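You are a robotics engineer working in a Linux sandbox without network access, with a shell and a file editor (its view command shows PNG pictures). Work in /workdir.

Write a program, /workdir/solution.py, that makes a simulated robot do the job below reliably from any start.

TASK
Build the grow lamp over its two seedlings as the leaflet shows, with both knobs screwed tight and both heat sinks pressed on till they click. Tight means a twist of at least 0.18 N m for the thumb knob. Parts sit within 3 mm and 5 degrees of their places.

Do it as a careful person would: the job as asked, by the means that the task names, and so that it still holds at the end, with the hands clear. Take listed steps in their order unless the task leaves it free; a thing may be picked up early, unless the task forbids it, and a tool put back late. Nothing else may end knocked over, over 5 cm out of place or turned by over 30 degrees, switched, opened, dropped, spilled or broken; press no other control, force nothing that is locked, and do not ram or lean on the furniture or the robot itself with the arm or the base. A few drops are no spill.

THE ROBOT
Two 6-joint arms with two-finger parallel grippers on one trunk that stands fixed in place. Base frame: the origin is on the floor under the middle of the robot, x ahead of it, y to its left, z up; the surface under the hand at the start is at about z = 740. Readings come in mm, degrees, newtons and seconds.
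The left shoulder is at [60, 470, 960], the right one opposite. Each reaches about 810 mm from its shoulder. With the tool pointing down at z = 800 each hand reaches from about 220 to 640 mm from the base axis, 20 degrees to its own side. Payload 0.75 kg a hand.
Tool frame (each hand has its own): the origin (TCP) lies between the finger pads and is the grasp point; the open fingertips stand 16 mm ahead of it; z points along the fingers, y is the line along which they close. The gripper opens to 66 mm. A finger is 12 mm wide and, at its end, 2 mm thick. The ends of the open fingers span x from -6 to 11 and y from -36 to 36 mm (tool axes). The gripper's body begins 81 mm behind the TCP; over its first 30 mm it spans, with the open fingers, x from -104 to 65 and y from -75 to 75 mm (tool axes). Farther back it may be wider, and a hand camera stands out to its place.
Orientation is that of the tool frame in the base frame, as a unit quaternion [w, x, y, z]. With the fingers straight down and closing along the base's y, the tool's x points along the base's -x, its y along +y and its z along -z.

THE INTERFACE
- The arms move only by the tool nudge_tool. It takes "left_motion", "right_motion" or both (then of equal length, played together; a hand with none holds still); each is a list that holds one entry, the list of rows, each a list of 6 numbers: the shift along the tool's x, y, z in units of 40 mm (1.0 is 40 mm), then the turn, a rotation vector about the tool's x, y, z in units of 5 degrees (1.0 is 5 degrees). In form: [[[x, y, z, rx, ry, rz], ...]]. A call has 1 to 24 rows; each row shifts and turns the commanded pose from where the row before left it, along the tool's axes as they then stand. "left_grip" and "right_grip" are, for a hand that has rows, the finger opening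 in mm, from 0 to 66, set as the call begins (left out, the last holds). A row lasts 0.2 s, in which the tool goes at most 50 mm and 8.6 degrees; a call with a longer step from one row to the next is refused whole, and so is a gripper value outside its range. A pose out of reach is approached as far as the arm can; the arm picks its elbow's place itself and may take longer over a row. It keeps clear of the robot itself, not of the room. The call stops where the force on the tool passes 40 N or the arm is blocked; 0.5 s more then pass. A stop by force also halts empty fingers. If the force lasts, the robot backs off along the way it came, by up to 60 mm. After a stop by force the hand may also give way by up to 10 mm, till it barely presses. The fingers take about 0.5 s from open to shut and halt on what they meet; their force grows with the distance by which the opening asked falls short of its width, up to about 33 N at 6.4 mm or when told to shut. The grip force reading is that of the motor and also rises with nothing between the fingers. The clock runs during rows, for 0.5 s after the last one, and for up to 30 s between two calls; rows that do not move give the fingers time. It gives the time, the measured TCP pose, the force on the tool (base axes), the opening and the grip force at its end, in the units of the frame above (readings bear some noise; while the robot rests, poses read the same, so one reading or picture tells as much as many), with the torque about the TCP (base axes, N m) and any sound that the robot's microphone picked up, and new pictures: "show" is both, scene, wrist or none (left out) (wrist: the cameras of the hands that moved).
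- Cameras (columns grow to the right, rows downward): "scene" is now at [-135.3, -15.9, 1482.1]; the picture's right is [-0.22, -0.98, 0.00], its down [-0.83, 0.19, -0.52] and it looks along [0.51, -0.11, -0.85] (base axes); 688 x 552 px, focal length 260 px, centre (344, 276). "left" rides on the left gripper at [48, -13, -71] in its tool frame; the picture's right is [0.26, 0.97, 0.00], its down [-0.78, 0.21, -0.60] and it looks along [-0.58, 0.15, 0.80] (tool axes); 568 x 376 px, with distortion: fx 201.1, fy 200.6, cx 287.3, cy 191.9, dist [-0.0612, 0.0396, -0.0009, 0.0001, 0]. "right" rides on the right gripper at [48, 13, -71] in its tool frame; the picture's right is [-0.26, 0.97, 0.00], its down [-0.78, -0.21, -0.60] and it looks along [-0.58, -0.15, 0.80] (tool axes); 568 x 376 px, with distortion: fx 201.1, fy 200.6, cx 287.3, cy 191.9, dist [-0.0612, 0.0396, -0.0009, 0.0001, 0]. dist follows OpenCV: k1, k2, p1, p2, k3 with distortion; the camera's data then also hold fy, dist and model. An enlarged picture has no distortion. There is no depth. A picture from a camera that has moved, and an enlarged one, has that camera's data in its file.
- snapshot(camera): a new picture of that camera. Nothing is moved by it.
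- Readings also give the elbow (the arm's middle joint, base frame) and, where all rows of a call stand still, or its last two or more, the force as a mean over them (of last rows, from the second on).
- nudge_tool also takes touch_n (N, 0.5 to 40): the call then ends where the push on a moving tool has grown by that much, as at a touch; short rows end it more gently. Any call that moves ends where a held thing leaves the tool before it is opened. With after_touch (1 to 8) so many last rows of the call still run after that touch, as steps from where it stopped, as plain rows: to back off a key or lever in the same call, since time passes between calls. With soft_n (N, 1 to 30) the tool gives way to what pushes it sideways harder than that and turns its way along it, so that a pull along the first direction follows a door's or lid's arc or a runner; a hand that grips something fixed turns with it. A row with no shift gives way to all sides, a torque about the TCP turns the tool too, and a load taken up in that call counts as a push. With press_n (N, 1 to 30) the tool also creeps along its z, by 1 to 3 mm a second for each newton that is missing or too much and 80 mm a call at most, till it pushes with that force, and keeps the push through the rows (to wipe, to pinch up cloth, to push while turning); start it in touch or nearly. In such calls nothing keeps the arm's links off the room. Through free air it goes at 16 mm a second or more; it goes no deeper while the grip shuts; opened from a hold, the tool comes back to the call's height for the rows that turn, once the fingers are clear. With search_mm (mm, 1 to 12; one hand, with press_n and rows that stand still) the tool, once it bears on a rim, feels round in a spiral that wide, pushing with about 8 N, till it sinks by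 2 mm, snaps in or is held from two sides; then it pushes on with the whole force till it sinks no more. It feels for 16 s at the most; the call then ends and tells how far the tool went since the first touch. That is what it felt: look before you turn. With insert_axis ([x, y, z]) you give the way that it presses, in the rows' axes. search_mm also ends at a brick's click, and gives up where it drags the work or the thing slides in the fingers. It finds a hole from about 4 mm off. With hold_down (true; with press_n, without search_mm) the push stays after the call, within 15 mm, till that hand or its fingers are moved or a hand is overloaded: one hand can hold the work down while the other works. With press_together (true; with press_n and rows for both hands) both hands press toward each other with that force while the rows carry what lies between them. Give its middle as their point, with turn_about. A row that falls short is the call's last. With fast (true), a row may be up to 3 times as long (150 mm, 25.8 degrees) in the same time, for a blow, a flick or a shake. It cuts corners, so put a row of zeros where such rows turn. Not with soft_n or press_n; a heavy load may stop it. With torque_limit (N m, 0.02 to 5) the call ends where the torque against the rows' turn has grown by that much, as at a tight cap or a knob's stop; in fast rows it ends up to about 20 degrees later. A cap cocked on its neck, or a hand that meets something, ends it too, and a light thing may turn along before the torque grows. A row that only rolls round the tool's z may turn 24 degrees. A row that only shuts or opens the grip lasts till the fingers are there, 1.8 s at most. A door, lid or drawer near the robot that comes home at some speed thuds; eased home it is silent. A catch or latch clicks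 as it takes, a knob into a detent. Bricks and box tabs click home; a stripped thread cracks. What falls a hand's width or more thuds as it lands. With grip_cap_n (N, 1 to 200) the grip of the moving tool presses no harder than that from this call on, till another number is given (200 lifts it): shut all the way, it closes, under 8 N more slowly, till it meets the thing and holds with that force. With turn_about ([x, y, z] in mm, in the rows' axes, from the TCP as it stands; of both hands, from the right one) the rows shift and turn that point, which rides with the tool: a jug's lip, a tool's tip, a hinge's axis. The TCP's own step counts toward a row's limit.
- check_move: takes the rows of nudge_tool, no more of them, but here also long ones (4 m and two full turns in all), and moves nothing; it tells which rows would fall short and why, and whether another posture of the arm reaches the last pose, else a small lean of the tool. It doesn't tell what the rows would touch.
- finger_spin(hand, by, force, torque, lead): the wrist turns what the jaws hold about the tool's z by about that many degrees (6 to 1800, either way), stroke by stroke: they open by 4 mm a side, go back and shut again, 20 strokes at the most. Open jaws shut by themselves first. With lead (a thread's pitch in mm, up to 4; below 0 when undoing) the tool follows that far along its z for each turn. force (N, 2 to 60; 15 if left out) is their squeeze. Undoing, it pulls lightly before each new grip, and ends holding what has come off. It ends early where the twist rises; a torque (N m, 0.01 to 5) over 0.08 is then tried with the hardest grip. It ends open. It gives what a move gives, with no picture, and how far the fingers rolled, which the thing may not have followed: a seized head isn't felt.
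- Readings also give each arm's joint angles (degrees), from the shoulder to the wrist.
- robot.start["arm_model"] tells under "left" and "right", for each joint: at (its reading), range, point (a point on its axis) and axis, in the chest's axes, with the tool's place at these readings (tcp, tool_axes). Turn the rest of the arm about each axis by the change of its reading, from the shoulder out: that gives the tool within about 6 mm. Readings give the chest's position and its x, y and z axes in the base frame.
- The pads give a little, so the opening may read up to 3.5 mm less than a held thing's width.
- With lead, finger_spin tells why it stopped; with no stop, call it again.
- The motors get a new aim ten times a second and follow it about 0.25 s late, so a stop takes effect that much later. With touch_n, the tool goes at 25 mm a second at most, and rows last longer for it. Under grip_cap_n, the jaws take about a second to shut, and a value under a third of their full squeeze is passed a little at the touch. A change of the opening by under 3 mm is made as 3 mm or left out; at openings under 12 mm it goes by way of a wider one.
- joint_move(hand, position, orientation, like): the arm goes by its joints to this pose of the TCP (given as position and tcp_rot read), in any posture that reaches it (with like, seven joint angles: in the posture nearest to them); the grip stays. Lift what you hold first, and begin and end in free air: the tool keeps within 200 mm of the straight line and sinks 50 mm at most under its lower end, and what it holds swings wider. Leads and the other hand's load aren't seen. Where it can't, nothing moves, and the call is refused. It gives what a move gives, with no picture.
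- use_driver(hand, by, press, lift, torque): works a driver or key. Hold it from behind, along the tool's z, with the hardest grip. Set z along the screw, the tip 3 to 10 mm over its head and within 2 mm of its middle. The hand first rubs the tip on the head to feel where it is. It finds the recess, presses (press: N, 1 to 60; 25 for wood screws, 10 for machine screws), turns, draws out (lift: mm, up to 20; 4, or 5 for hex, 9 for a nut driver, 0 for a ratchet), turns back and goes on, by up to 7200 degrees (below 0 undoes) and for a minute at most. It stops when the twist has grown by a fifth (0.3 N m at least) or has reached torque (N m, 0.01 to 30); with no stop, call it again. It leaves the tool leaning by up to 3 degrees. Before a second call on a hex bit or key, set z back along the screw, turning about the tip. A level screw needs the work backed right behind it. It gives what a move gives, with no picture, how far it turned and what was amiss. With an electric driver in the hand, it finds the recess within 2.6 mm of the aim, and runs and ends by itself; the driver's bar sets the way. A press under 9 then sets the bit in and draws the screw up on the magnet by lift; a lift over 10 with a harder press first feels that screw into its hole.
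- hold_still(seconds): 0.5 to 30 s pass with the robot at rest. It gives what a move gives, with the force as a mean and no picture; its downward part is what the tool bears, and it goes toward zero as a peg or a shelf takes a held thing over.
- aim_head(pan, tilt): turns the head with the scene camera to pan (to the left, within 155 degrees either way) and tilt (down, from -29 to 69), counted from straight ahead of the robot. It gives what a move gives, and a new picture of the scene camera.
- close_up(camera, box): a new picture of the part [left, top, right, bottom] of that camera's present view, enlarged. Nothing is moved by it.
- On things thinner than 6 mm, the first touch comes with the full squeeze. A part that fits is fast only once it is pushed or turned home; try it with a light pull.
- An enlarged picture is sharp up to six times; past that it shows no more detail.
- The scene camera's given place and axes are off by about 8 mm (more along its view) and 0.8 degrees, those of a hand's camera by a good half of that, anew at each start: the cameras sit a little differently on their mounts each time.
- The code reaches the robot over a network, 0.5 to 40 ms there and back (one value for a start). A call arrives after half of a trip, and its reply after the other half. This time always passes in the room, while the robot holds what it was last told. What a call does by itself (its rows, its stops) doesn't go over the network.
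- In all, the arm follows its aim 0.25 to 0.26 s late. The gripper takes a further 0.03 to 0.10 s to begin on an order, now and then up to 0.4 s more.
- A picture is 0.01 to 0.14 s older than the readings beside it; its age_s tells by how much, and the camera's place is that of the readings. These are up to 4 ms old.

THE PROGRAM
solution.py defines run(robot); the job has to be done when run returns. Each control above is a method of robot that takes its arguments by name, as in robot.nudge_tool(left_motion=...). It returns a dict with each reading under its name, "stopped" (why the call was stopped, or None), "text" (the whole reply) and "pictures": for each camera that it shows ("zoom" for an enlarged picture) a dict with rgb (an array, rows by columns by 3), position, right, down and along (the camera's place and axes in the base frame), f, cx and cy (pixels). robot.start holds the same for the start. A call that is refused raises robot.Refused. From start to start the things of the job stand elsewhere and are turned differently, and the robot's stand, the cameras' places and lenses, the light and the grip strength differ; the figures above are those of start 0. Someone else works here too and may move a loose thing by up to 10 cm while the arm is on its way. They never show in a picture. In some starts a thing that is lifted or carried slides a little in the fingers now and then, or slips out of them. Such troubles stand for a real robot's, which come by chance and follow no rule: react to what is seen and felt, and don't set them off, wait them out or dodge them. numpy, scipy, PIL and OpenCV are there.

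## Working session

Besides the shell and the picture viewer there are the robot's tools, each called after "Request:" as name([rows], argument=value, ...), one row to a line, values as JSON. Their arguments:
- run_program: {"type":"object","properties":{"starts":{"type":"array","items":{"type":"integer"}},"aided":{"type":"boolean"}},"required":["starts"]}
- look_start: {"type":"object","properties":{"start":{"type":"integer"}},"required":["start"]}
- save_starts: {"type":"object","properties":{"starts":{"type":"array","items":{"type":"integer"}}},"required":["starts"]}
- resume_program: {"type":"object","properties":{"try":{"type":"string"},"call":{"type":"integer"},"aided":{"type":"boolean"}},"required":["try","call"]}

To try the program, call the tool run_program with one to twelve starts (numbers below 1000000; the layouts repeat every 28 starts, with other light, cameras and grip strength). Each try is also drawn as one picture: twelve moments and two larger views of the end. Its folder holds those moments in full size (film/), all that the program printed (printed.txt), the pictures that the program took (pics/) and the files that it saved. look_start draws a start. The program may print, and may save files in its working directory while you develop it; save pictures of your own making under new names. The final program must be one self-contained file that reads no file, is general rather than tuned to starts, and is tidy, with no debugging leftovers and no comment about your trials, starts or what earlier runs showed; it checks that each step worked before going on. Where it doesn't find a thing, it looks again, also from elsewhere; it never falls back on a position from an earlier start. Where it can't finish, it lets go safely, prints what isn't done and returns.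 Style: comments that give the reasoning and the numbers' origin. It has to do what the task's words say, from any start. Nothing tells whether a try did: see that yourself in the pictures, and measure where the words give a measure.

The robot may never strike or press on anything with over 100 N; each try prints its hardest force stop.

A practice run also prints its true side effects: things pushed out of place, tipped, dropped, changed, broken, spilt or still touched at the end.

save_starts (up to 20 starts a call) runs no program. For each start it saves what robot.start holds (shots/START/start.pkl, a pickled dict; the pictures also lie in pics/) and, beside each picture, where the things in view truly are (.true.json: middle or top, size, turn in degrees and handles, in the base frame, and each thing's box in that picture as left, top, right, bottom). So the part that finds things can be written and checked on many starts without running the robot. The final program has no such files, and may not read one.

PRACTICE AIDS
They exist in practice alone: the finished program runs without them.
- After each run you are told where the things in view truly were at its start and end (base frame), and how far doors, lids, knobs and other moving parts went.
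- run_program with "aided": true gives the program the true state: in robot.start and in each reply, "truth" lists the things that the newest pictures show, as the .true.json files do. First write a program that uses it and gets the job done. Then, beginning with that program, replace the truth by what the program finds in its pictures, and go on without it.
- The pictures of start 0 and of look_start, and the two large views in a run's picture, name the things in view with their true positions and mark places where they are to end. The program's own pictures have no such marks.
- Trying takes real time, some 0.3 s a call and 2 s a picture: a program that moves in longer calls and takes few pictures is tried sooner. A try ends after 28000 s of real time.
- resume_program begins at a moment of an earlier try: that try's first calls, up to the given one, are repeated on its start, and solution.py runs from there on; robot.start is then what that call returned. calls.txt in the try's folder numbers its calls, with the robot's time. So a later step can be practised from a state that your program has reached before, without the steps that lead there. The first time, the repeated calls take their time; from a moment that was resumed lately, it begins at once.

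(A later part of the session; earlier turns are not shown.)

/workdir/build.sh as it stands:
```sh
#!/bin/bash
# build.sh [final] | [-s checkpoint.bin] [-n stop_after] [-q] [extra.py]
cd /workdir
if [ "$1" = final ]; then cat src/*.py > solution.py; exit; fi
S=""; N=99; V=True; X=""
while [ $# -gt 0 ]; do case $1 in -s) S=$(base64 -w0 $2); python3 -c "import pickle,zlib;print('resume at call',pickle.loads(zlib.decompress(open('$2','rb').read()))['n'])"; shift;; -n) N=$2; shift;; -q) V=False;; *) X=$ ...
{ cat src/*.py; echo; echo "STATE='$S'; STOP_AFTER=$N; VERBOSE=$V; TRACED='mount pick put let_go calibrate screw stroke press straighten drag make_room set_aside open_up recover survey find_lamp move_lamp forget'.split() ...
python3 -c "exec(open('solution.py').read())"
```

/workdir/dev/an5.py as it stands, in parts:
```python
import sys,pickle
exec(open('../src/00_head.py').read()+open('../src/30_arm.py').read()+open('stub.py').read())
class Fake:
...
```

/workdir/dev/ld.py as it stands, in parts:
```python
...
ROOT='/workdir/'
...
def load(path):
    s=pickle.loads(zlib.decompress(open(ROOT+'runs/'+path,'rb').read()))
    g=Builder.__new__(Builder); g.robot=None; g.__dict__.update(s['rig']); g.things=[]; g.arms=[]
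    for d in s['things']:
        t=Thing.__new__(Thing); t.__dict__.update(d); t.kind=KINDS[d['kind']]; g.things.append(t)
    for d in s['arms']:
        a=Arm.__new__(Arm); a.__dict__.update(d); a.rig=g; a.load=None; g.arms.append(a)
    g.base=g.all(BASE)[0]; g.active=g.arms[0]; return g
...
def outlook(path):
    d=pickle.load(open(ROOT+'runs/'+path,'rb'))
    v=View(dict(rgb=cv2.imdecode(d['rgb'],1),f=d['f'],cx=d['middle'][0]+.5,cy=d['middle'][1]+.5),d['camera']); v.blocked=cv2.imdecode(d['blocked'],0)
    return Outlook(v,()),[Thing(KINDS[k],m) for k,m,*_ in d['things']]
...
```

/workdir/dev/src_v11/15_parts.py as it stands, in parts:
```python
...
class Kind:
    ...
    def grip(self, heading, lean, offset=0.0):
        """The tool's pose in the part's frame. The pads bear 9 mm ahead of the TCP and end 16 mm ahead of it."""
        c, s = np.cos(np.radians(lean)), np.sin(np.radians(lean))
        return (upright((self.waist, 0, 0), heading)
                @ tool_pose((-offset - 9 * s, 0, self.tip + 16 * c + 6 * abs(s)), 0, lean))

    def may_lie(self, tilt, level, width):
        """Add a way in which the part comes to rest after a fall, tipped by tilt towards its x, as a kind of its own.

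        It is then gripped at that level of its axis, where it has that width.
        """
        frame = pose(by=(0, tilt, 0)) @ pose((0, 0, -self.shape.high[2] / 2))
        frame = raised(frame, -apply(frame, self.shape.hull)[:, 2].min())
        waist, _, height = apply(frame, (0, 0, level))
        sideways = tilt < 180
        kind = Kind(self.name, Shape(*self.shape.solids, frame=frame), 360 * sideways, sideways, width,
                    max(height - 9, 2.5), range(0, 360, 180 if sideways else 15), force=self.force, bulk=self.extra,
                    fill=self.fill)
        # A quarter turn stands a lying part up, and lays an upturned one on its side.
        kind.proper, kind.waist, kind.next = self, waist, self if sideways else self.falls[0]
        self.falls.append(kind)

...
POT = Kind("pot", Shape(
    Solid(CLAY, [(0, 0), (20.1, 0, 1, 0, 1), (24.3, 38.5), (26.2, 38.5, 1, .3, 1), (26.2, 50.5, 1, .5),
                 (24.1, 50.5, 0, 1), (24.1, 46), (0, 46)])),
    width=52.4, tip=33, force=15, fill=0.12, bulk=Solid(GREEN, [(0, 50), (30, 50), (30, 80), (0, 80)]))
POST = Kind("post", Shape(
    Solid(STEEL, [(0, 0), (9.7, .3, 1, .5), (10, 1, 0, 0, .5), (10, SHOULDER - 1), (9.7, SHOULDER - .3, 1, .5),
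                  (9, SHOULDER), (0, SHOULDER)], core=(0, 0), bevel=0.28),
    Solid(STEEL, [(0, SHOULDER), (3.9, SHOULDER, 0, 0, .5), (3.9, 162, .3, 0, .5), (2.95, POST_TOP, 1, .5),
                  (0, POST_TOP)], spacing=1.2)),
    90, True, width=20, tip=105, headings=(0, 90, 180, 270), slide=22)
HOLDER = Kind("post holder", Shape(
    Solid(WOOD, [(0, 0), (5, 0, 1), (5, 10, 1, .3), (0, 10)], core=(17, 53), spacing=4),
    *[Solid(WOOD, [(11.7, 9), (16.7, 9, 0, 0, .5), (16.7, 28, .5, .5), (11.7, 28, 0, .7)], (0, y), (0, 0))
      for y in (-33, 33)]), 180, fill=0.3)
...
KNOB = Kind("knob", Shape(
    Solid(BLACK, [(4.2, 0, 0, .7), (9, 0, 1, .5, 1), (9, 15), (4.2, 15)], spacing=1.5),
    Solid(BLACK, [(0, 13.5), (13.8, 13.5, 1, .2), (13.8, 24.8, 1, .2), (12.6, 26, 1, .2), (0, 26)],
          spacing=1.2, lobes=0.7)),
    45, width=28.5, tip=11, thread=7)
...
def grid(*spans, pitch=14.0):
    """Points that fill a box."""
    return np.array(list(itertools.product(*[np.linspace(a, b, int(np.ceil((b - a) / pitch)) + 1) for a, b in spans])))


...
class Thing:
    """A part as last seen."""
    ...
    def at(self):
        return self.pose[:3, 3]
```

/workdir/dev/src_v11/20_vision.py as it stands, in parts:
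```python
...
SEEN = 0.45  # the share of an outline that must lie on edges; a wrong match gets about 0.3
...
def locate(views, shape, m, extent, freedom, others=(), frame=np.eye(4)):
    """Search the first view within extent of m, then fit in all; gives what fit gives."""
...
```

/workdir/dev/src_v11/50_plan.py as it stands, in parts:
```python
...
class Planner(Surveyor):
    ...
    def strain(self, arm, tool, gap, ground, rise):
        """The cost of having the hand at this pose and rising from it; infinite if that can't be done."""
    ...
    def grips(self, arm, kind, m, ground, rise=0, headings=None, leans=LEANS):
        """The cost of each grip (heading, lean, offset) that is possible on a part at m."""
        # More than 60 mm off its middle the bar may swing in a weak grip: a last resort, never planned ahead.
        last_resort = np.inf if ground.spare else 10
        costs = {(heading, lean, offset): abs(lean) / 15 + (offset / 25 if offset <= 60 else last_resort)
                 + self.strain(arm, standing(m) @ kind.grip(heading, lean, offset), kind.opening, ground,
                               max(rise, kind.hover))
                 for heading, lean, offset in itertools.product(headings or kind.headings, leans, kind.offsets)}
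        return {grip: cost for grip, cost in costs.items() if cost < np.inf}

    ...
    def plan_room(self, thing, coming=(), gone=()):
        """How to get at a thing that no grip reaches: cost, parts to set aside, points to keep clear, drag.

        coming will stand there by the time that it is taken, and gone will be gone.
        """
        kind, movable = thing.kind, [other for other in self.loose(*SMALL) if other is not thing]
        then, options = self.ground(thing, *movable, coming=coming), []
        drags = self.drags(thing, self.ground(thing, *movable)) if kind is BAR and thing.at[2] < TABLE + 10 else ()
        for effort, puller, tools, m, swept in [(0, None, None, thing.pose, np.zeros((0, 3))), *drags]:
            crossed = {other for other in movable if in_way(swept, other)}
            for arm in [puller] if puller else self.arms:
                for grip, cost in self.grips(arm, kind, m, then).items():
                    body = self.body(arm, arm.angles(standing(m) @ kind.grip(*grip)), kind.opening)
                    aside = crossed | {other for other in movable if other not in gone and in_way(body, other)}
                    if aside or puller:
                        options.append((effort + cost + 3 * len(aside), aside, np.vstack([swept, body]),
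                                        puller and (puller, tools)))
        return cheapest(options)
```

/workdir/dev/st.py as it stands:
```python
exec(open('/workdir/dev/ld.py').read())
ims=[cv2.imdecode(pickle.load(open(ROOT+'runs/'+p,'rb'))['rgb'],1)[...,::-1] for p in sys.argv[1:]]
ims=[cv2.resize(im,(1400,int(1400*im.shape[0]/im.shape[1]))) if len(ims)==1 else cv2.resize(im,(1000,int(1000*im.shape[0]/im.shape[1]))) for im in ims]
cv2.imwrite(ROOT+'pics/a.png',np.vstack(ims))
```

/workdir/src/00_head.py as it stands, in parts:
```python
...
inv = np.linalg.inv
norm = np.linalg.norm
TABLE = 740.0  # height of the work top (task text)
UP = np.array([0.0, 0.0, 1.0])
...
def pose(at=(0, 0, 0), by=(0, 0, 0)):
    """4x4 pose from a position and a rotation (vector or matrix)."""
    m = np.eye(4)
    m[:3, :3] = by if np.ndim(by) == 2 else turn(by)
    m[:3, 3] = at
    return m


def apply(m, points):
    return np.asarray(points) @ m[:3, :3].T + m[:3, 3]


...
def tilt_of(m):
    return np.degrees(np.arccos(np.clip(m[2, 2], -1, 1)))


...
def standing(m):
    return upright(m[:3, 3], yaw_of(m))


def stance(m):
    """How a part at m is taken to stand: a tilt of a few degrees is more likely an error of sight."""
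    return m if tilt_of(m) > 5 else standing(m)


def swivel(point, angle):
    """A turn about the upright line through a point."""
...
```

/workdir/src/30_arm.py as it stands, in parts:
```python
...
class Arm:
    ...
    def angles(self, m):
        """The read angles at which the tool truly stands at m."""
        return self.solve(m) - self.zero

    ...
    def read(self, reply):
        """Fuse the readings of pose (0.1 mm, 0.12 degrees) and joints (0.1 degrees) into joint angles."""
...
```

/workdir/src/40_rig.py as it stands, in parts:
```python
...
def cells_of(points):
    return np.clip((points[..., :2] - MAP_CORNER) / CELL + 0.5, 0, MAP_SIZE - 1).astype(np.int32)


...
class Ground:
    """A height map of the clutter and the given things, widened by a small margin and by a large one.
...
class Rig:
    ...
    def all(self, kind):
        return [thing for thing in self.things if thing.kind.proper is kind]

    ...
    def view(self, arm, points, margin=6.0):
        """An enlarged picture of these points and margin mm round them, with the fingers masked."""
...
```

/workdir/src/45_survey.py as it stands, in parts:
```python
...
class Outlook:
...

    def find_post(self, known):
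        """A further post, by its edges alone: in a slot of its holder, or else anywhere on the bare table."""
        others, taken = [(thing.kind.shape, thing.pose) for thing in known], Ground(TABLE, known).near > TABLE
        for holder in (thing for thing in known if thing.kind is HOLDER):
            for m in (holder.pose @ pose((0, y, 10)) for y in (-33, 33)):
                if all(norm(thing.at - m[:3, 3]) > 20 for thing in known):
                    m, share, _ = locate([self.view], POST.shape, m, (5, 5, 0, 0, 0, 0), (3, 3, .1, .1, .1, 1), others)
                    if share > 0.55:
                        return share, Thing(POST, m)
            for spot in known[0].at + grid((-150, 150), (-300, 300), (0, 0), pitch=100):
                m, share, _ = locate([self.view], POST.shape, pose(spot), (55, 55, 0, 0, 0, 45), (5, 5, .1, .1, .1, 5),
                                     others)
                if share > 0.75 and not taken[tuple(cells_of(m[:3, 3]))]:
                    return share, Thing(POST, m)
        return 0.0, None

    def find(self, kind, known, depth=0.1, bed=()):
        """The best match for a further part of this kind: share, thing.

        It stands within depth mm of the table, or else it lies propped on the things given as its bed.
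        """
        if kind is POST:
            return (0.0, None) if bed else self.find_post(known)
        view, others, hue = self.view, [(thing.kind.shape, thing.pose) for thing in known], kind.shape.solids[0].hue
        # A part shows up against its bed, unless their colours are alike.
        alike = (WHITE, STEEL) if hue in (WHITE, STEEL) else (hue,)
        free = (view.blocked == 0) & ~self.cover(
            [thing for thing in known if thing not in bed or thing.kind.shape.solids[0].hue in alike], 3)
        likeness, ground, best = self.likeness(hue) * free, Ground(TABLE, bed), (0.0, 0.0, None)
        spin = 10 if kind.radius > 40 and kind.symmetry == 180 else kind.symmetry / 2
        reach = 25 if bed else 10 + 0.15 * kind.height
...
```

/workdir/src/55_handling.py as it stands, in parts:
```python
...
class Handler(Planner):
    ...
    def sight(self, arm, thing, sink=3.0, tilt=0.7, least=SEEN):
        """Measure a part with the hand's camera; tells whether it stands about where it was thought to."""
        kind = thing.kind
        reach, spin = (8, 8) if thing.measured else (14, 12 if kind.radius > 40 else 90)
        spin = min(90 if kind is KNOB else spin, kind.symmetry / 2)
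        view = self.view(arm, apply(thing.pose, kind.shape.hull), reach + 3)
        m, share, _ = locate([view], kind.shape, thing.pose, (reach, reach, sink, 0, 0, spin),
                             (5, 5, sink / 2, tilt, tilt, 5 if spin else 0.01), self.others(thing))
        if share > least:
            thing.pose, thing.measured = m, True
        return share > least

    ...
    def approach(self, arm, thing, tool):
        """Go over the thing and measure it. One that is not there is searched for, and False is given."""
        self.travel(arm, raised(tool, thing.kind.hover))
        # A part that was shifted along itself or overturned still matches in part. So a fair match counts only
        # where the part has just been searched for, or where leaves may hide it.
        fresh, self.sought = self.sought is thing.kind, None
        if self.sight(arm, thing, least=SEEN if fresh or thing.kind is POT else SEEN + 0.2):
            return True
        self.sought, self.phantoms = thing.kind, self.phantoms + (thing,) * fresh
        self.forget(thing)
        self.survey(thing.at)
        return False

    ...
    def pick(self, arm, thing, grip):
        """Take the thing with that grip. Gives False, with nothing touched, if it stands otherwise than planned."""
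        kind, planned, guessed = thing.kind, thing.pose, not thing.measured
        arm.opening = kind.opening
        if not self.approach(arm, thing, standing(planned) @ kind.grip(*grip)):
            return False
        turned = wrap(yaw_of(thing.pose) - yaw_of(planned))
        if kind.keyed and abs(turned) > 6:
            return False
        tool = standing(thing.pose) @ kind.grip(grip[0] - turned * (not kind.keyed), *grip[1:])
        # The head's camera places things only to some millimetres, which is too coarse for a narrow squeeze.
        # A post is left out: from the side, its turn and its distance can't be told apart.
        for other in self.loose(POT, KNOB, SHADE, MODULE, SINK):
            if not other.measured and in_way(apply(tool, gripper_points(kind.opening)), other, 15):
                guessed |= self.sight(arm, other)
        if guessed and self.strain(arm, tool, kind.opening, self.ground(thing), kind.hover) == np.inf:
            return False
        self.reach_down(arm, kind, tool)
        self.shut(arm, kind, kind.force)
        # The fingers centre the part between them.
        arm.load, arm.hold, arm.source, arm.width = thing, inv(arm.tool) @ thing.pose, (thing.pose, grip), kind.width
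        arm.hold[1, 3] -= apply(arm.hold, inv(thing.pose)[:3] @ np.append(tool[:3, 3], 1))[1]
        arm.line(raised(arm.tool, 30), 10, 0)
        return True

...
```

```bash
cd /workdir; awk '$1>=242 && $1<=386' runs/035_start65/out.txt | grep -v 'gone () new ()' | cut -c1-190 | head -90
```

```text
 242   428       fit#74 light module 0.93 [340.02  -1.06 740.6 ] yaw 14.8 tilt 0.8 d [-0.6 -0.8  0.2 -0.3  0.9  0. ]
 242   428     sits R light module[340  -1 741] spot[340   0 740] -> True
 242   428       miss [ 0.  -1.1  0.6] tilt 0.8 yaw -0.2 true None
 242   428 -> False
 242   428 open_up
 242   428 mount post place[501 228 754]
 242   428   plan post[607 318 750] place[501 228 754] -> (0.33,L,(270,0,0),place[501 228 754],(270,0,0))
 242   428   plan post[544 339 750] place[501 228 754] -> (0.33,L,(270,0,0),place[501 228 754],(270,0,0))
 242   428   pick L post[607 318 750] (270,0,0)
 245   440     fit#75 post 0.83 [609.37 317.25 750.32] yaw 69.0 tilt 0.3 d [ 0.3 -2.8  0.3 -0.  -0.3 -2.5]
 245   440   -> False
 245   440   plan post[609 317 750] place[501 228 754] -> (1.06,L,(270,5,0),place[501 228 754],(270,5,0))
 245   440   plan post[544 339 750] place[501 228 754] -> (0.33,L,(270,0,0),place[501 228 754],(270,0,0))
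 245   440   pick L post[544 339 750] (270,0,0)
 247   442     fit#76 post 0.91 [545.06 338.91 750.51] yaw 71.6 tilt 0.2 d [ 0.3 -1.1  0.5  0.2 -0.1  0.1]
 249   446     glide 2 err [ 0.8  0.3 -0.7] [-0.2  0.  -0.1]
 250   448     line z875.5 err [-0.5  0.9  0.3] [-0.2 -0.  -0.3] F [2.4, -0.2, 3.2] 40.0
 251   449     line z871.5 err [-0.2  1.1 -0.3] [-0.2 -0.1 -0.3] F [1.7, -0.1, 3.9] 40.0
 252   451     grip (0, 200, 4) 19.1 32.1
 253   453     line z900.9 err [-2.   1.1 -2.1] [0.3 0.3 0. ] F [0.3, -0.3, -6.4] 19.1
 253   453   put L place[501 228 754] (270,0,0)
 254   455     !! nudge_tool stopped in row 7 (left hand): the held thing left the tool; the commanded pose is now the measured one []
 254   455     TROUBLE the post slipped out of the fingers
 254   455   recover
 256   458     grip (58.4,) 58.6 0.0
 257   460     line z983.5 err [ 0.2 -0.1  8.8] [-0.7 -1.2  0. ] F [-3.1, 2.0, -5.0] 0.0
 257   460     survey [531.91 259.22 943.45]
 267   498       fit#77 post 0.37 [546.12 341.62 750.  ] yaw 71.3 tilt 0.0 d [ 2.2 -1.6  0.   0.   0.  -0. ]
 267   498       fit#78 post 0.00 [ 351.   -190.08  739.71] yaw -33.8 tilt 0.0 d [  0.    0.    0.    0.    0.  -33.7]
 267   498       fit#79 post 0.00 [351.   -90.08 739.71] yaw -33.8 tilt 0.0 d [  0.    0.    0.    0.    0.  -33.7]
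 267   498       fit#80 post 0.00 [351.     9.92 739.71] yaw -33.8 tilt 0.0 d [  0.    0.    0.    0.    0.  -33.7]
 267   498       fit#81 post 0.00 [351.   109.92 739.71] yaw -33.8 tilt 0.0 d [  0.    0.    0.    0.    0.  -33.7]
 267   498       fit#82 post 0.00 [351.   209.92 739.71] yaw -33.8 tilt 0.0 d [  0.    0.    0.    0.    0.  -33.7]
 267   498       fit#83 post 0.00 [351.   309.92 739.71] yaw -33.8 tilt 0.0 d [  0.    0.    0.    0.    0.  -33.7]
 267   498       fit#84 post 0.00 [351.   409.92 739.71] yaw -33.8 tilt 0.0 d [  0.    0.    0.    0.    0.  -33.7]
 267   498       fit#85 post 0.00 [ 451.   -190.08  739.71] yaw -33.8 tilt 0.0 d [  0.    0.    0.    0.    0.  -33.7]
 267   498       fit#86 post 0.00 [451.   -90.08 739.71] yaw -33.8 tilt 0.0 d [  0.    0.    0.    0.    0.  -33.7]
 267   498       fit#87 post 0.00 [451.     9.92 739.71] yaw -33.8 tilt 0.0 d [  0.    0.    0.    0.    0.  -33.7]
 267   498       fit#88 post 0.00 [451.   109.92 739.71] yaw -33.8 tilt 0.0 d [  0.    0.    0.    0.    0.  -33.7]
 267   498       fit#89 post 0.00 [451.   209.92 739.71] yaw -33.8 tilt 0.0 d [  0.    0.    0.    0.    0.  -33.7]
 267   498       fit#90 post 0.00 [451.   309.92 739.71] yaw -33.8 tilt 0.0 d [  0.    0.    0.    0.    0.  -33.7]
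 267   498       fit#91 post 0.00 [451.   409.92 739.71] yaw -33.8 tilt 0.0 d [  0.    0.    0.    0.    0.  -33.7]
 267   498       fit#92 post 0.00 [ 551.   -190.08  739.71] yaw -33.8 tilt 0.0 d [  0.    0.    0.    0.    0.  -33.7]
 267   498       fit#93 post 0.00 [551.   -90.08 739.71] yaw -33.8 tilt 0.0 d [  0.    0.    0.    0.    0.  -33.7]
 267   498       fit#94 post 0.00 [551.     9.92 739.71] yaw -33.8 tilt 0.0 d [  0.    0.    0.    0.    0.  -33.7]
 267   498       fit#95 post 0.00 [551.   109.92 739.71] yaw -33.8 tilt 0.0 d [  0.    0.    0.    0.    0.  -33.7]
 267   498       fit#96 post 0.12 [566.65 226.78 739.71] yaw 36.6 tilt 0.0 d [15.7 16.9 -0.   0.  -0.  36.6]
 267   498       fit#97 post 0.50 [606.69 316.1  739.71] yaw -8.0 tilt 0.0 d [55.7  6.2  0.   0.   0.  -8. ]
 267   498       fit#98 post 0.59 [516.39 369.99 739.71] yaw 34.0 tilt 0.0 d [-34.6 -39.9  -0.   -0.    0.   34. ]
 267   498       fit#99 post 0.00 [ 651.   -190.08  739.71] yaw -33.8 tilt 0.0 d [  0.    0.    0.    0.    0.  -33.7]
 267   498       fit#100 post 0.00 [651.   -90.08 739.71] yaw -33.8 tilt 0.0 d [  0.    0.    0.    0.    0.  -33.7]
 267   498       fit#101 post 0.00 [651.     9.92 739.71] yaw -33.8 tilt 0.0 d [  0.    0.    0.    0.    0.  -33.7]
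 267   498       fit#102 post 0.43 [718.19  97.38 739.71] yaw 45.0 tilt 0.0 d [ 67.2 -12.5   0.   -0.    0.   45. ]
 267   498       fit#103 post 0.36 [661.97 282.24 739.71] yaw 44.2 tilt 0.0 d [11.  72.3  0.   0.   0.  44.2]
 267   498       fit#104 post 0.71 [646.72 303.59 739.71] yaw -11.0 tilt 0.0 d [ -4.3  -6.3   0.   -0.    0.  -11. ]
 267   498       fit#105 post 0.41 [606.84 344.89 739.71] yaw 22.1 tilt 0.0 d [-44.2 -65.    0.    0.   -0.   22.1]
 267   498       fit#106 post/90 0.53 [725.12 157.87 740.  ] yaw -83.3 tilt 0.0 d [  7.3  -3.9  -0.   -0.    0.  176.7]
 267   498       fit#107 post/90 0.33 [777.66 289.72 740.  ] yaw -8.2 tilt 0.0 d [ -2.3 -12.8   0.    0.    0.   -8.2]
 267   498       fit#108 post/90 0.54 [787.9  582.97 740.  ] yaw -180.0 tilt 0.0 d [  -4.6    0.5    0.     0.    -0.  -180. ]
 267   498       fit#109 post/90 0.52 [736.2   74.25 740.  ] yaw -82.6 tilt 0.0 d [ -6.5   6.4  -0.    0.    0.  167.4]
 267   498       fit#110 post/90 0.73 [780.99 186.44 740.  ] yaw -22.5 tilt 0.0 d [ -9.   -8.6  -0.    0.    0.  -22.5]
 269   509       fit#111 post 0.00 [543.89 340.01 750.  ] yaw 71.4 tilt 0.0 d [ 0.  0.  0. -0. -0. -0.]
 269   509       fit#112 post 0.00 [ 351.   -190.08  739.71] yaw -33.8 tilt 0.0 d [  0.    0.    0.    0.    0.  -33.7]
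 269   509       fit#113 post 0.00 [351.   -90.08 739.71] yaw -33.8 tilt 0.0 d [  0.    0.    0.    0.    0.  -33.7]
 269   509       fit#114 post 0.00 [351.     9.92 739.71] yaw -33.8 tilt 0.0 d [  0.    0.    0.    0.    0.  -33.7]
 269   509       fit#115 post 0.00 [351.   109.92 739.71] yaw -33.8 tilt 0.0 d [  0.    0.    0.    0.    0.  -33.7]
 269   509       fit#116 post 0.00 [351.   209.92 739.71] yaw -33.8 tilt 0.0 d [  0.    0.    0.    0.    0.  -33.7]
 269   509       fit#117 post 0.00 [351.   309.92 739.71] yaw -33.8 tilt 0.0 d [  0.    0.    0.    0.    0.  -33.7]
 269   509       fit#118 post 0.00 [351.   409.92 739.71] yaw -33.8 tilt 0.0 d [  0.    0.    0.    0.    0.  -33.7]
 269   509       fit#119 post 0.00 [ 451.   -190.08  739.71] yaw -33.8 tilt 0.0 d [  0.    0.    0.    0.    0.  -33.7]
 269   509       fit#120 post 0.00 [451.   -90.08 739.71] yaw -33.8 tilt 0.0 d [  0.    0.    0.    0.    0.  -33.7]
 269   509       fit#121 post 0.00 [451.     9.92 739.71] yaw -33.8 tilt 0.0 d [  0.    0.    0.    0.    0.  -33.7]
 269   509       fit#122 post 0.00 [451.   109.92 739.71] yaw -33.8 tilt 0.0 d [  0.    0.    0.    0.    0.  -33.7]
 269   509       fit#123 post 0.00 [451.   209.92 739.71] yaw -33.8 tilt 0.0 d [  0.    0.    0.    0.    0.  -33.7]
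 269   509       fit#124 post 0.00 [451.   309.92 739.71] yaw -33.8 tilt 0.0 d [  0.    0.    0.    0.    0.  -33.7]
 269   509       fit#125 post 0.00 [451.   409.92 739.71] yaw -33.8 tilt 0.0 d [  0.    0.    0.    0.    0.  -33.7]
 269   509       fit#126 post 0.04 [ 609.45 -207.83  739.71] yaw 33.9 tilt 0.0 d [ 58.5 -17.8   0.    0.   -0.   33.9]
 269   509       fit#127 post 0.23 [588.55 -47.2  739.71] yaw 23.3 tilt 0.0 d [37.6 42.9  0.   0.   0.  23.3]
 269   509       fit#128 post 0.31 [543.1   61.28 739.71] yaw 41.0 tilt 0.0 d [-7.9 51.4 -0.  -0.  -0.  41. ]
 269   509       fit#129 post 0.36 [513.26 163.37 739.71] yaw -19.5 tilt 0.0 d [-37.7  53.4   0.    0.    0.  -19.5]
 269   509       fit#130 post 0.49 [511.08 158.74 739.71] yaw -1.9 tilt 0.0 d [-39.9 -51.2   0.    0.    0.   -1.9]
 269   509       fit#131 post 0.00 [551.   309.92 739.71] yaw -33.8 tilt 0.0 d [  0.    0.    0.    0.    0.  -33.7]
 269   509       fit#132 post 0.00 [551.   409.92 739.71] yaw -33.8 tilt 0.0 d [  0.    0.    0.    0.    0.  -33.7]
 269   509       fit#133 post 0.40 [ 661.78 -192.35  739.71] yaw 34.6 tilt 0.0 d [10.8 -2.3 -0.  -0.  -0.  34.6]
 269   509       fit#134 post 0.39 [ 623.04 -103.81  739.71] yaw 33.9 tilt 0.0 d [-28.  -13.7  -0.   -0.   -0.   33.9]
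 269   509       fit#135 post 0.42 [655.69  23.88 739.71] yaw -33.9 tilt 0.0 d [  4.7  14.   -0.    0.   -0.  -33.9]
 269   509       fit#136 post 0.42 [671.96 155.9  739.71] yaw -32.4 tilt 0.0 d [ 21.   46.   -0.   -0.    0.  -32.4]
 269   509       fit#137 post 0.35 [718.68 191.27 739.71] yaw 33.7 tilt 0.0 d [ 67.7 -18.7   0.   -0.    0.   33.7]
 269   509       fit#138 post 0.18 [704.23 299.43 739.71] yaw 27.8 tilt 0.0 d [ 53.2 -10.5  -0.    0.   -0.   27.8]
 269   509       fit#139 post 0.00 [651.   409.92 739.71] yaw -33.8 tilt 0.0 d [  0.    0.    0.    0.    0.  -33.7]
```

```bash
cd /workdir; awk '$1>=288 && $1<=386' runs/035_start65/out.txt | grep -v 'gone () new ()' | grep -vE 'fit#[0-9]+ (post|post/90) 0\.[0-4]| 739\.[0-9]+\]|light module|post/90' | cut -c1-170 | head -50; python3 dev/st.py 035_start65/stock_55.pkl
```

```text
 288   587   plan post[609 317 750] place[501 228 754] -> (1.06,L,(270,5,0),place[501 228 754],(270,5,0))
 288   587   plan post[547 340 750] place[501 228 754] -> (0.33,L,(270,0,0),place[501 228 754],(270,0,0))
 288   587   pick L post[547 340 750] (270,0,0)
 290   592     forget post[547 340 750]
 290   592     survey [547.   339.62 750.  ]
 300   631       fit#190 post 0.54 [599.93 316.55 750.  ] yaw 71.3 tilt 0.0 d [-4.3  5.   0.  -0.  -0.  -0.1]
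 300   631       fit#222 post 0.54 [599.93 316.55 750.  ] yaw 71.3 tilt 0.0 d [-4.3  5.   0.  -0.  -0.  -0.1]
 302   648       fit#257 post 0.69 [602.97 326.25 750.  ] yaw 71.3 tilt 0.0 d [ 5.9  5.2 -0.  -0.  -0.  -0. ]
 320   701   -> False
 320   701   plan post[603 326 750] place[501 228 754] -> (0.34,L,(270,0,0),place[501 228 754],(270,0,0))
 320   701   pick L post[603 326 750] (270,0,0)
 322   706     forget post[603 326 750]
 322   706     survey [602.97 326.25 750.  ]
 332   746       fit#263 post 0.55 [600.61 318.22 750.  ] yaw 71.4 tilt 0.0 d [-2.5  4.9  0.   0.   0.   0.1]
 340   794       fit#370 post 0.70 [602.99 326.39 750.  ] yaw 71.3 tilt 0.0 d [ 6.   5.2  0.  -0.   0.  -0. ]
 352   827   -> False
 352   827   plan post[603 326 750] place[501 228 754] -> (0.34,L,(270,0,0),place[501 228 754],(270,0,0))
 352   827   pick L post[603 326 750] (270,0,0)
 354   833     fit#375 post 0.52 [602.77 316.95 749.88] yaw 72.6 tilt 0.1 d [-9.  -2.8 -0.1  0.   0.1  1.4]
 355   835     glide 1 err [-0.   0.1  0.2] [-0.1  0.1  0.1]
 356   837     line z874.9 err [0.2 1.9 0.5] [ 0.  -0.2 -0.1] F [3.1, -1.5, 3.6] 40.0
 357   838     line z870.9 err [-0.3  1.8 -0.3] [ 0.  -0.2 -0.1] F [2.5, -0.4, 3.4] 40.0
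 358   840     grip (0, 200, 4) 18.8 31.9
 359   841     line z899.6 err [-2.4  1.5 -2.5] [0.1 0.6 0. ] F [0.5, 0.9, -6.0] 18.8
 359   841   put L place[501 228 754] (270,0,0)
 361   844     fit#424 post 0.54 [565.37 228.02 829.24] yaw 90.8 tilt 20.2 d [-1.1  1.3  0.4 -0.1 -3.6  0.3]
 363   844     fit#426 base 0.44 [501.95 110.02 739.5 ] yaw 90.2 tilt 0.3 d [-0.  -0.8  0.2  0.1 -0.2  0.1]
 365   851     fit#456 post 0.50 [570.71 280.43 809.73] yaw 90.7 tilt 19.7 d [ 0.4  1.  -0.7 -0.  -1.3  0.4]
 367   859       line z941.3 err [-1.7  0.9 -1.3] [-0.  -0.2  0.1] F [-14.0, 8.3, -4.0] 18.8
 368   860       line z937.3 err [-3.6 -0.4 -2.7] [ 0.1  0.6 -0.1] F [-9.4, 3.7, -1.8] 18.8
 370   863       glide 2 err [ 0.3 -0.4  1.1] [-0.   0.1 -0.3]
 371   864       line z923.3 err [0.3 0.4 0.8] [ 0.1 -0.  -0. ] F [2.8, -0.5, 2.4] 18.8
 372   865       line z919.3 err [0.9 0.9 0.2] [0.2 0.  0.1] F [2.1, -1.8, 2.9] 18.8
 373   866       line z915.3 err [0.2 0.8 0.4] [0.2 0.  0.2] F [1.9, -1.6, 3.4] 18.8
 374   867       line z908.3 err [-0.9  1.2 -0.4] [0.3 0.1 0.3] F [3.3, -1.0, 2.3] 18.8
 375   868       line z901.3 err [0.4 1.  0.1] [0.2 0.  0.3] F [2.3, -1.1, 2.9] 18.8
 376   869       line z897.3 err [0.5 1.  0.3] [0.2 0.1 0.3] F [2.3, -1.0, 2.8] 18.8
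 377   870       line z893.3 err [ 0.2  1.  -0.6] [0.2 0.1 0.2] F [3.2, -1.4, 3.4] 18.8
 378   871       line z889.3 err [ 0.7  1.2 -0.1] [ 0.2 -0.   0.2] F [2.5, -1.3, 2.3] 18.8
 378   871     tap L place[502 228 755] [495.2 224.5 899.8] -> -10.56
 378   871   let_go L post
 380   873     grip (40,) 40.0 0.0
 381   875     line z959.9 err [ 0.6 -1.   0.7] [-0.1  0.1  0.4] F [-12.4, 5.6, -4.3] 40.0
 383   875     forget post[503 229 755]
 383   875     TROUBLE the post is not seen where it was put
 383   875   recover
 385   877     grip (66,) 66.1 0.1
 386   879     grip (52.0,) 51.9 0.1
```

View /workdir/pics/a.png

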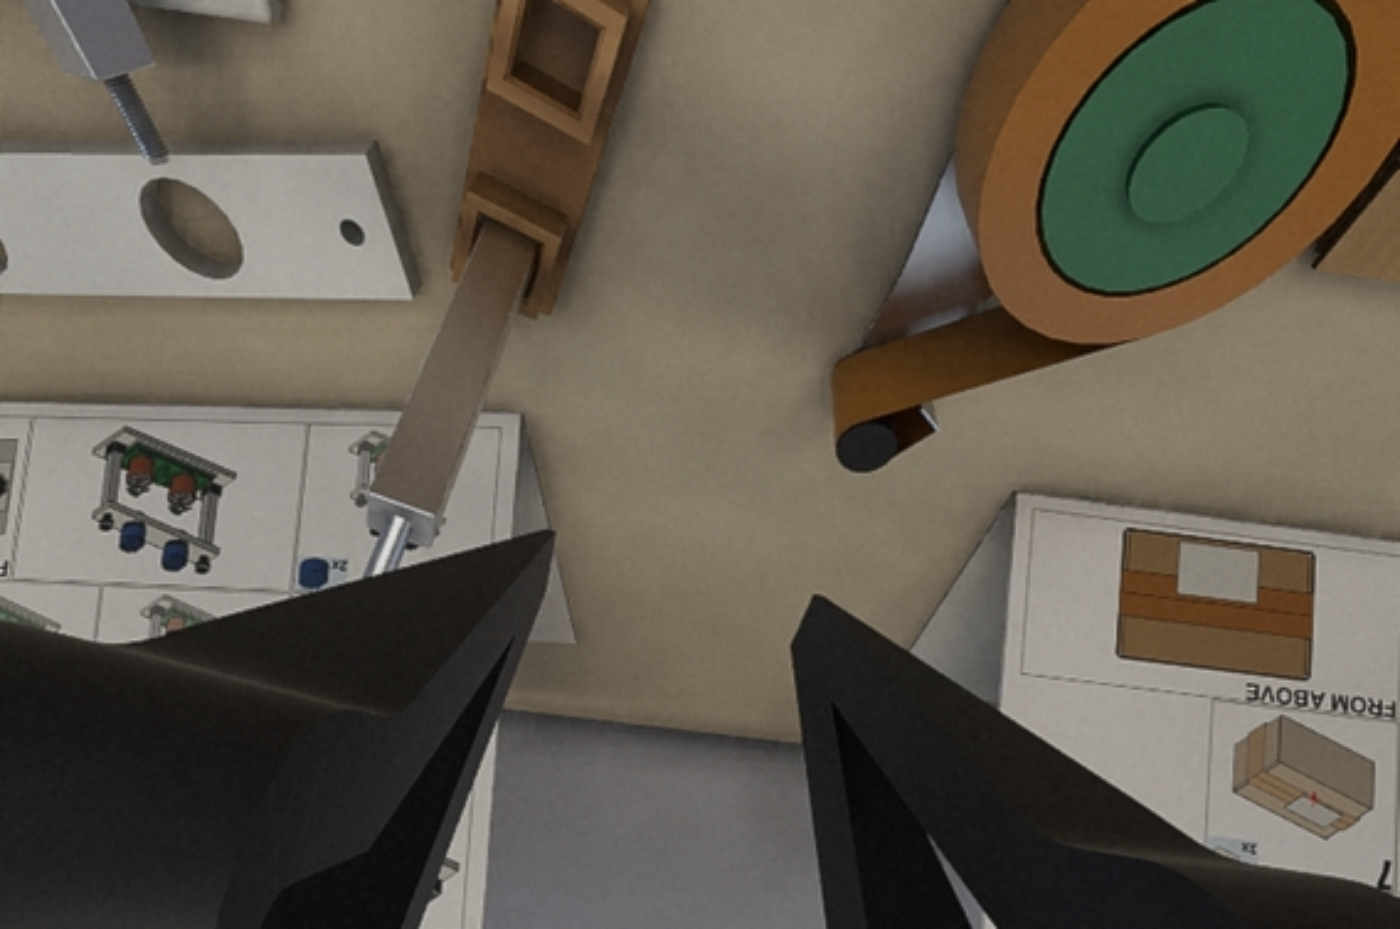

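```bash
cd /workdir; python3 - <<'E'
import re
def sub(f,a,b,n=1):
    s=open(f).read(); assert s.count(a)==n,(f,a,s.count(a)); open(f,'w').write(s.replace(a,b))
sub('src/00_head.py','''def stance(m):
    """How a part at m is taken to stand: a tilt of a few degrees is more likely an error of sight."""
    return m if tilt_of(m) > 5 else standing(m)


''','')
sub('src/15_parts.py','''    def may_lie(self,''','''    def stance(self, m):
        """The pose by which a part seen at m is gripped: a tilt of a few degrees is more likely an error of sight."""
        pivot = pose((self.waist, 0, self.tip))
        return m if tilt_of(m) > 4 else standing(m @ pivot) @ inv(pivot)

    def may_lie(self,''')
sub('src/50_plan.py','self.strain(arm, standing(m) @ kind.grip(heading, lean, offset)','self.strain(arm, kind.stance(m) @ kind.grip(heading, lean, offset)')
sub('src/50_plan.py','arm.angles(standing(m) @ kind.grip(*grip))','arm.angles(kind.stance(m) @ kind.grip(*grip))')
sub('src/55_handling.py','standing(planned) @ kind.grip(*grip)','kind.stance(planned) @ kind.grip(*grip)')
sub('src/55_handling.py','tool = standing(thing.pose) @ kind.grip(grip[0]','tool = kind.stance(thing.pose) @ kind.grip(grip[0]')
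sub('src/55_handling.py','''        view = self.view(arm, apply(thing.pose, kind.shape.hull), reach + 3)
        m, share, _ = locate([view], kind.shape, thing.pose, (reach, reach, sink, 0, 0, spin),
''','''        view = self.view(arm, apply(thing.pose, kind.shape.hull), reach + 3 + sway)
        m, share, _ = locate([view], kind.shape, thing.pose, (reach, reach, sink, sway, sway, spin),
''')
sub('src/55_handling.py','''        spin = min(90 if kind is KNOB else spin, kind.symmetry / 2)
''','''        spin, sway = min(90 if kind is KNOB else spin, kind.symmetry / 2), tilt * (tilt > 3)
''')
sub('src/55_handling.py','''        if self.sight(arm, thing, least=SEEN if fresh or thing.kind is POT else SEEN + 0.2):
''','''        least = SEEN if fresh or thing.kind is POT else SEEN + 0.2
        propped = thing.kind.proper in self.fallen and thing.at[2] > TABLE + 3
        if self.sight(arm, thing, 6, 8, least) if propped else self.sight(arm, thing, least=least):
''')
sub('src/45_survey.py','''    def find_post(self, known):
        """A further post, by its edges alone: in a slot of its holder, or else anywhere on the bare table."""
''','''    def find_post(self, known, sway):
        """A further post, by its edges alone: in a slot of its holder, leaning by up to sway, or on the bare table."""
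''')
sub('src/45_survey.py','''                    m, share, _ = locate([self.view], POST.shape, m, (5, 5, 0, 0, 0, 0), (3, 3, .1, .1, .1, 1), others)
                    if share > 0.55:
                        return share, Thing(POST, m)
            for spot in known[0].at + grid((-150, 150), (-300, 300), (0, 0), pitch=100):
''','''                    m, share, _ = locate([self.view], POST.shape, m, (5, 5, 0, sway, sway, 0),
                                         (3, 3, .1, .1 + sway, .1 + sway, 1), others)
                    if share > 0.55:
                        return share, Thing(POST, m)
            for spot in () if sway else known[0].at + grid((-150, 150), (-300, 300), (0, 0), pitch=100):
''')
sub('src/45_survey.py','''            return (0.0, None) if bed else self.find_post(known)''','''            return self.find_post(known, 9 * bool(bed))''')
E
cat > dev/fp.py <<'E'
import sys; sys.path.insert(0,'/workdir/dev')
from ld import *
for n in [14,15,16,17,18,19,24,25,26,27,34,35,36,38,44,45,46,54,55,56,57]:
    p='035_start65/stock_%d.pkl'%n
    o,things=outlook(p); d=pickle.load(open(ROOT+'runs/'+p,'rb'))
    known=[t for t in things if t.kind.proper is not POST]; h=[t for t in known if t.kind is HOLDER]
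    if not h: continue
    out=[]
    for y in (-33,33):
        m=h[0].pose@pose((0,y,10)); others=[(t.kind.shape,t.pose) for t in known]
        for sway in (0,9):
            r,share,_=locate([o.view],POST.shape,m,(5,5,0,sway,sway,0),(3,3,.1,.1+sway,.1+sway,1),others)
            out.append('%.2f %s %s'%(share,r[:2,3].round(),np.degrees(r[:2,2]).round()))
    print(n,o.view.camera[:3,3].round(),' | '.join(out))
E
export OMP_NUM_THREADS=1; python3 dev/fp.py
```

```text
14 [-119.    3. 1502.] 0.37 [599. 317.] [-0.  0.] | 0.88 [607. 319.] [ 9. -3.] | 0.07 [548. 337.] [-0.  0.] | 0.67 [546. 342.] [  6. -12.]
15 [ 474.  391. 1041.] 0.57 [601. 318.] [-0.  0.] | 0.61 [611. 317.] [ 9. -3.] | 0.37 [546. 342.] [-0.  0.] | 0.43 [544. 342.] [-0.  7.]
16 [ 491.  182. 1040.] 0.25 [608. 315.] [-0. -0.] | 0.22 [610. 316.] [-1.  1.] | 0.00 [544. 340.] [-0. -0.] | 0.00 [544. 340.] [-0. -0.]
17 [464. -41. 982.] 0.64 [610. 312.] [-0. -0.] | 0.76 [608. 323.] [ 8. -5.] | 0.20 [542. 338.] [-0. -0.] | 0.42 [549. 338.] [ 9. -2.]
18 [ 312.  387. 1129.] 0.00 [606. 319.] [-0. -0.] | 0.00 [606. 319.] [-0. -0.] | 0.59 [547. 340.] [-0. -0.] | 0.68 [547. 341.] [-2. -2.]
19 [ 330.  151. 1070.] 0.00 [606. 319.] [-0. -0.] | 0.00 [606. 319.] [-0. -0.] | 0.00 [544. 340.] [-0. -0.] | 0.00 [544. 340.] [-0. -0.]
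24 [-119.    3. 1502.] 0.44 [598. 316.] [-0.  0.] | 0.88 [608. 319.] [ 8. -3.] | 0.08 [546. 338.] [-0. -0.] | 0.62 [544. 342.] [  5. -12.]
25 [ 474.  391. 1040.] 0.54 [600. 317.] [-0. -0.] | 0.53 [596. 315.] [1. 1.] | 0.36 [546. 342.] [ 0. -0.] | 0.42 [545. 341.] [-1.  7.]
26 [ 311.  386. 1130.] 0.69 [603. 326.] [-0. -0.] | 0.69 [603. 326.] [-0. -0.] | 0.71 [546. 339.] [-0. -0.] | 0.90 [546. 341.] [-2. -2.]
27 [ 491.  181. 1039.] 0.28 [608. 314.] [-0. -0.] | 0.23 [609. 316.] [-1.  1.] | 0.00 [544. 340.] [-0. -0.] | 0.00 [544. 340.] [-0. -0.]
34 [-119.    3. 1502.] 0.42 [599. 316.] [-0.  0.] | 0.88 [608. 319.] [ 8. -3.] | 0.07 [546. 337.] [-0. -0.] | 0.61 [545. 342.] [  5. -12.]
35 [ 475.  388. 1039.] 0.55 [601. 318.] [0. 0.] | 0.57 [603. 316.] [-2.  1.] | 0.35 [541. 345.] [-0. -0.] | 0.40 [543. 346.] [-4.  7.]
36 [ 491.  181. 1040.] 0.28 [608. 314.] [-0. -0.] | 0.24 [609. 313.] [-2.  2.] | 0.00 [544. 340.] [-0. -0.] | 0.00 [544. 340.] [-0. -0.]
38 [ 312.  387. 1128.] 0.70 [603. 326.] [-0. -0.] | 0.68 [603. 326.] [-0.  0.] | 0.64 [546. 338.] [-0. -0.] | 0.88 [546. 341.] [-3. -2.]
44 [-119.    3. 1502.] 0.26 [608. 314.] [ 0. -0.] | 0.95 [607. 319.] [ 9. -3.] | 0.06 [543. 341.] [-0. -0.] | 0.20 [549. 338.] [  5. -12.]
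45 [ 332.  155. 1070.] 0.00 [606. 319.] [-0. -0.] | 0.00 [606. 319.] [-0. -0.] | 0.00 [544. 340.] [-0. -0.] | 0.00 [544. 340.] [-0. -0.]
46 [ 304.  -15. 1038.] 0.73 [613. 322.] [-0. -0.] | 0.81 [610. 323.] [ 4. -4.] | 0.19 [541. 336.] [-0. -0.] | 0.20 [543. 340.] [-1.  1.]
54 [-119.    3. 1502.] 0.24 [608. 314.] [-0. -0.] | 0.95 [613. 321.] [ 6. -4.] | 0.06 [547. 337.] [-0. -0.] | 0.22 [548. 338.] [  6. -11.]
55 [ 477.  389. 1037.] 0.56 [612. 318.] [0. 0.] | 0.73 [605. 318.] [ 8. -1.] | 0.29 [544. 341.] [-0. -0.] | 0.26 [546. 343.] [-7.  4.]
56 [ 490.  181. 1039.] 0.31 [606. 314.] [-0. -0.] | 0.30 [608. 316.] [0. 0.] | 0.00 [543. 340.] [-0. -0.] | 0.00 [543. 340.] [-0. -0.]
57 [466. -41. 988.] 0.34 [607. 313.] [-0. -0.] | 0.79 [605. 319.] [ 8. -5.] | 0.19 [543. 337.] [-0. -0.] | 0.14 [542. 335.] [1. 0.]
```

```bash
cd /workdir; python3 - <<'E'
def sub(f,a,b,n=1):
    s=open(f).read(); assert s.count(a)==n,(f,a,s.count(a)); open(f,'w').write(s.replace(a,b))
sub('src/55_handling.py','''        view = self.view(arm, apply(thing.pose, kind.shape.hull), reach + 3 + sway)
        m, share, _ = locate([view], kind.shape, thing.pose, (reach, reach, sink, sway, sway, spin),
''','''        view = self.view(arm, apply(thing.pose, kind.shape.hull), reach + 3)
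        m, share, _ = locate([view], kind.shape, thing.pose, (reach, reach, sink, 0, 0, spin),
''')
sub('src/55_handling.py','''        spin, sway = min(90 if kind is KNOB else spin, kind.symmetry / 2), tilt * (tilt > 3)
''','''        spin = min(90 if kind is KNOB else spin, kind.symmetry / 2)
''')
sub('src/55_handling.py','self.sight(arm, thing, 6, 8, least)','self.sight(arm, thing, 6, 3, least)')
s=open('src/45_survey.py').read()
a=s.index('    def find_post('); b=s.index('    def find(self')
s=s[:a]+'''    def find_post(self, known, leaning):
        """A further post, by its edges alone: in a slot of its holder, or else anywhere on the bare table."""
        others, taken = [(thing.kind.shape, thing.pose) for thing in known], Ground(TABLE, known).near > TABLE
        # The slot's play lets a post lean by 9.5 degrees about either axis or both, which lifts it a little.
        leans = [pose((0, 0, 19), (9.5 * a, 9.5 * b, 0)) @ pose((0, 0, 1.6 * (abs(a) + abs(b)) - 9))
                 for a, b in itertools.product((0, -1, 1), repeat=2)]
        for holder in (thing for thing in known if thing.kind is HOLDER):
            for slot in (holder.pose @ pose((0, y, 0)) for y in (-33, 33)):
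                if all(norm(thing.at - apply(slot, 10 * UP)) > 20 for thing in known):
                    m, share, _ = max((locate([self.view], POST.shape, slot @ lean, (5, 5, 0, 0, 0, 0),
                                              (3, 3, .1, .1 + leaning, .1 + leaning, 1), others)
                                       for lean in (leans[1:] if leaning else leans[:1])), key=lambda match: match[1])
                    if share > 0.55:
                        return share, Thing(POST, m)
            for spot in () if leaning else known[0].at + grid((-150, 150), (-300, 300), (0, 0), pitch=100):
                m, share, _ = locate([self.view], POST.shape, pose(spot), (55, 55, 0, 0, 0, 45), (5, 5, .1, .1, .1, 5),
                                     others)
                if share > 0.75 and not taken[tuple(cells_of(m[:3, 3]))]:
                    return share, Thing(POST, m)
        return 0.0, None

'''+s[b:]
s=s.replace('self.find_post(known, 9 * bool(bed))','self.find_post(known, bool(bed))')
open('src/45_survey.py','w').write(s)
E
cat > dev/fp.py <<'E'
import sys; sys.path.insert(0,'/workdir/dev')
from ld import *
for n in [2,14,15,16,17,18,24,25,26,38,44,46,54,55,56,57]:
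    p='035_start65/stock_%d.pkl'%n
    o,things=outlook(p); d=pickle.load(open(ROOT+'runs/'+p,'rb'))
    known=[t for t in things if t.kind.proper is not POST]; h=[t for t in known if t.kind is HOLDER]
    if not h: continue
    out=[]; t0=time.time()
    for i in range(2):
        share,t=o.find_post(known,True)
        if t: known.append(t); out.append('%.2f %s %s'%(share,t.at.round(),np.degrees(t.pose[:2,2]).round()))
    print(n,o.view.camera[:3,3].round(),' | '.join(out),'%.0fs'%(time.time()-t0))
E
export OMP_NUM_THREADS=1; python3 dev/fp.py
```

```text
2 [-119.    3. 1502.] 0.63 [614. 321. 755.] [-12.  -6.] | 0.65 [552. 343. 755.] [-12.  -6.] 2s
14 [-119.    3. 1502.] 0.88 [605. 318. 752.] [ 9. -3.] | 0.65 [542. 341. 753.] [  6. -12.] 2s
15 [ 474.  391. 1041.] 0.61 [610. 317. 751.] [ 9. -3.] 1s
16 [ 491.  182. 1040.] 0.81 [609. 320. 751.] [ 9. -3.] 0s
17 [464. -41. 982.] 0.78 [607. 322. 754.] [  6. -12.] 1s
18 [ 312.  387. 1129.] 0.72 [550. 338. 752.] [-9.  3.] 1s
24 [-119.    3. 1502.] 0.87 [605. 318. 752.] [ 9. -3.] | 0.64 [543. 341. 753.] [  6. -12.] 2s
25 [ 474.  391. 1040.]  2s
26 [ 311.  386. 1130.] 0.63 [602. 327. 753.] [ 9. -3.] | 0.89 [545. 340. 751.] [ 9. -4.] 1s
38 [ 312.  387. 1128.] 0.65 [602. 327. 753.] [ 9. -3.] | 0.87 [545. 341. 751.] [ 9. -4.] 1s
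44 [-119.    3. 1502.] 0.95 [605. 318. 752.] [ 9. -3.] 2s
46 [ 304.  -15. 1038.] 0.83 [607. 325. 754.] [  6. -12.] 1s
54 [-119.    3. 1502.] 0.95 [604. 318. 752.] [ 9. -3.] 2s
55 [ 477.  389. 1037.] 0.81 [608. 317. 751.] [ 9. -3.] 1s
56 [ 490.  181. 1039.] 0.79 [609. 321. 751.] [ 9. -3.] 1s
57 [466. -41. 988.] 0.79 [605. 319. 752.] [ 9. -3.] 1s
```

```bash
cd /workdir; ./build.sh -q dev/e_drop.py && echo ok
```

```text
ok
```

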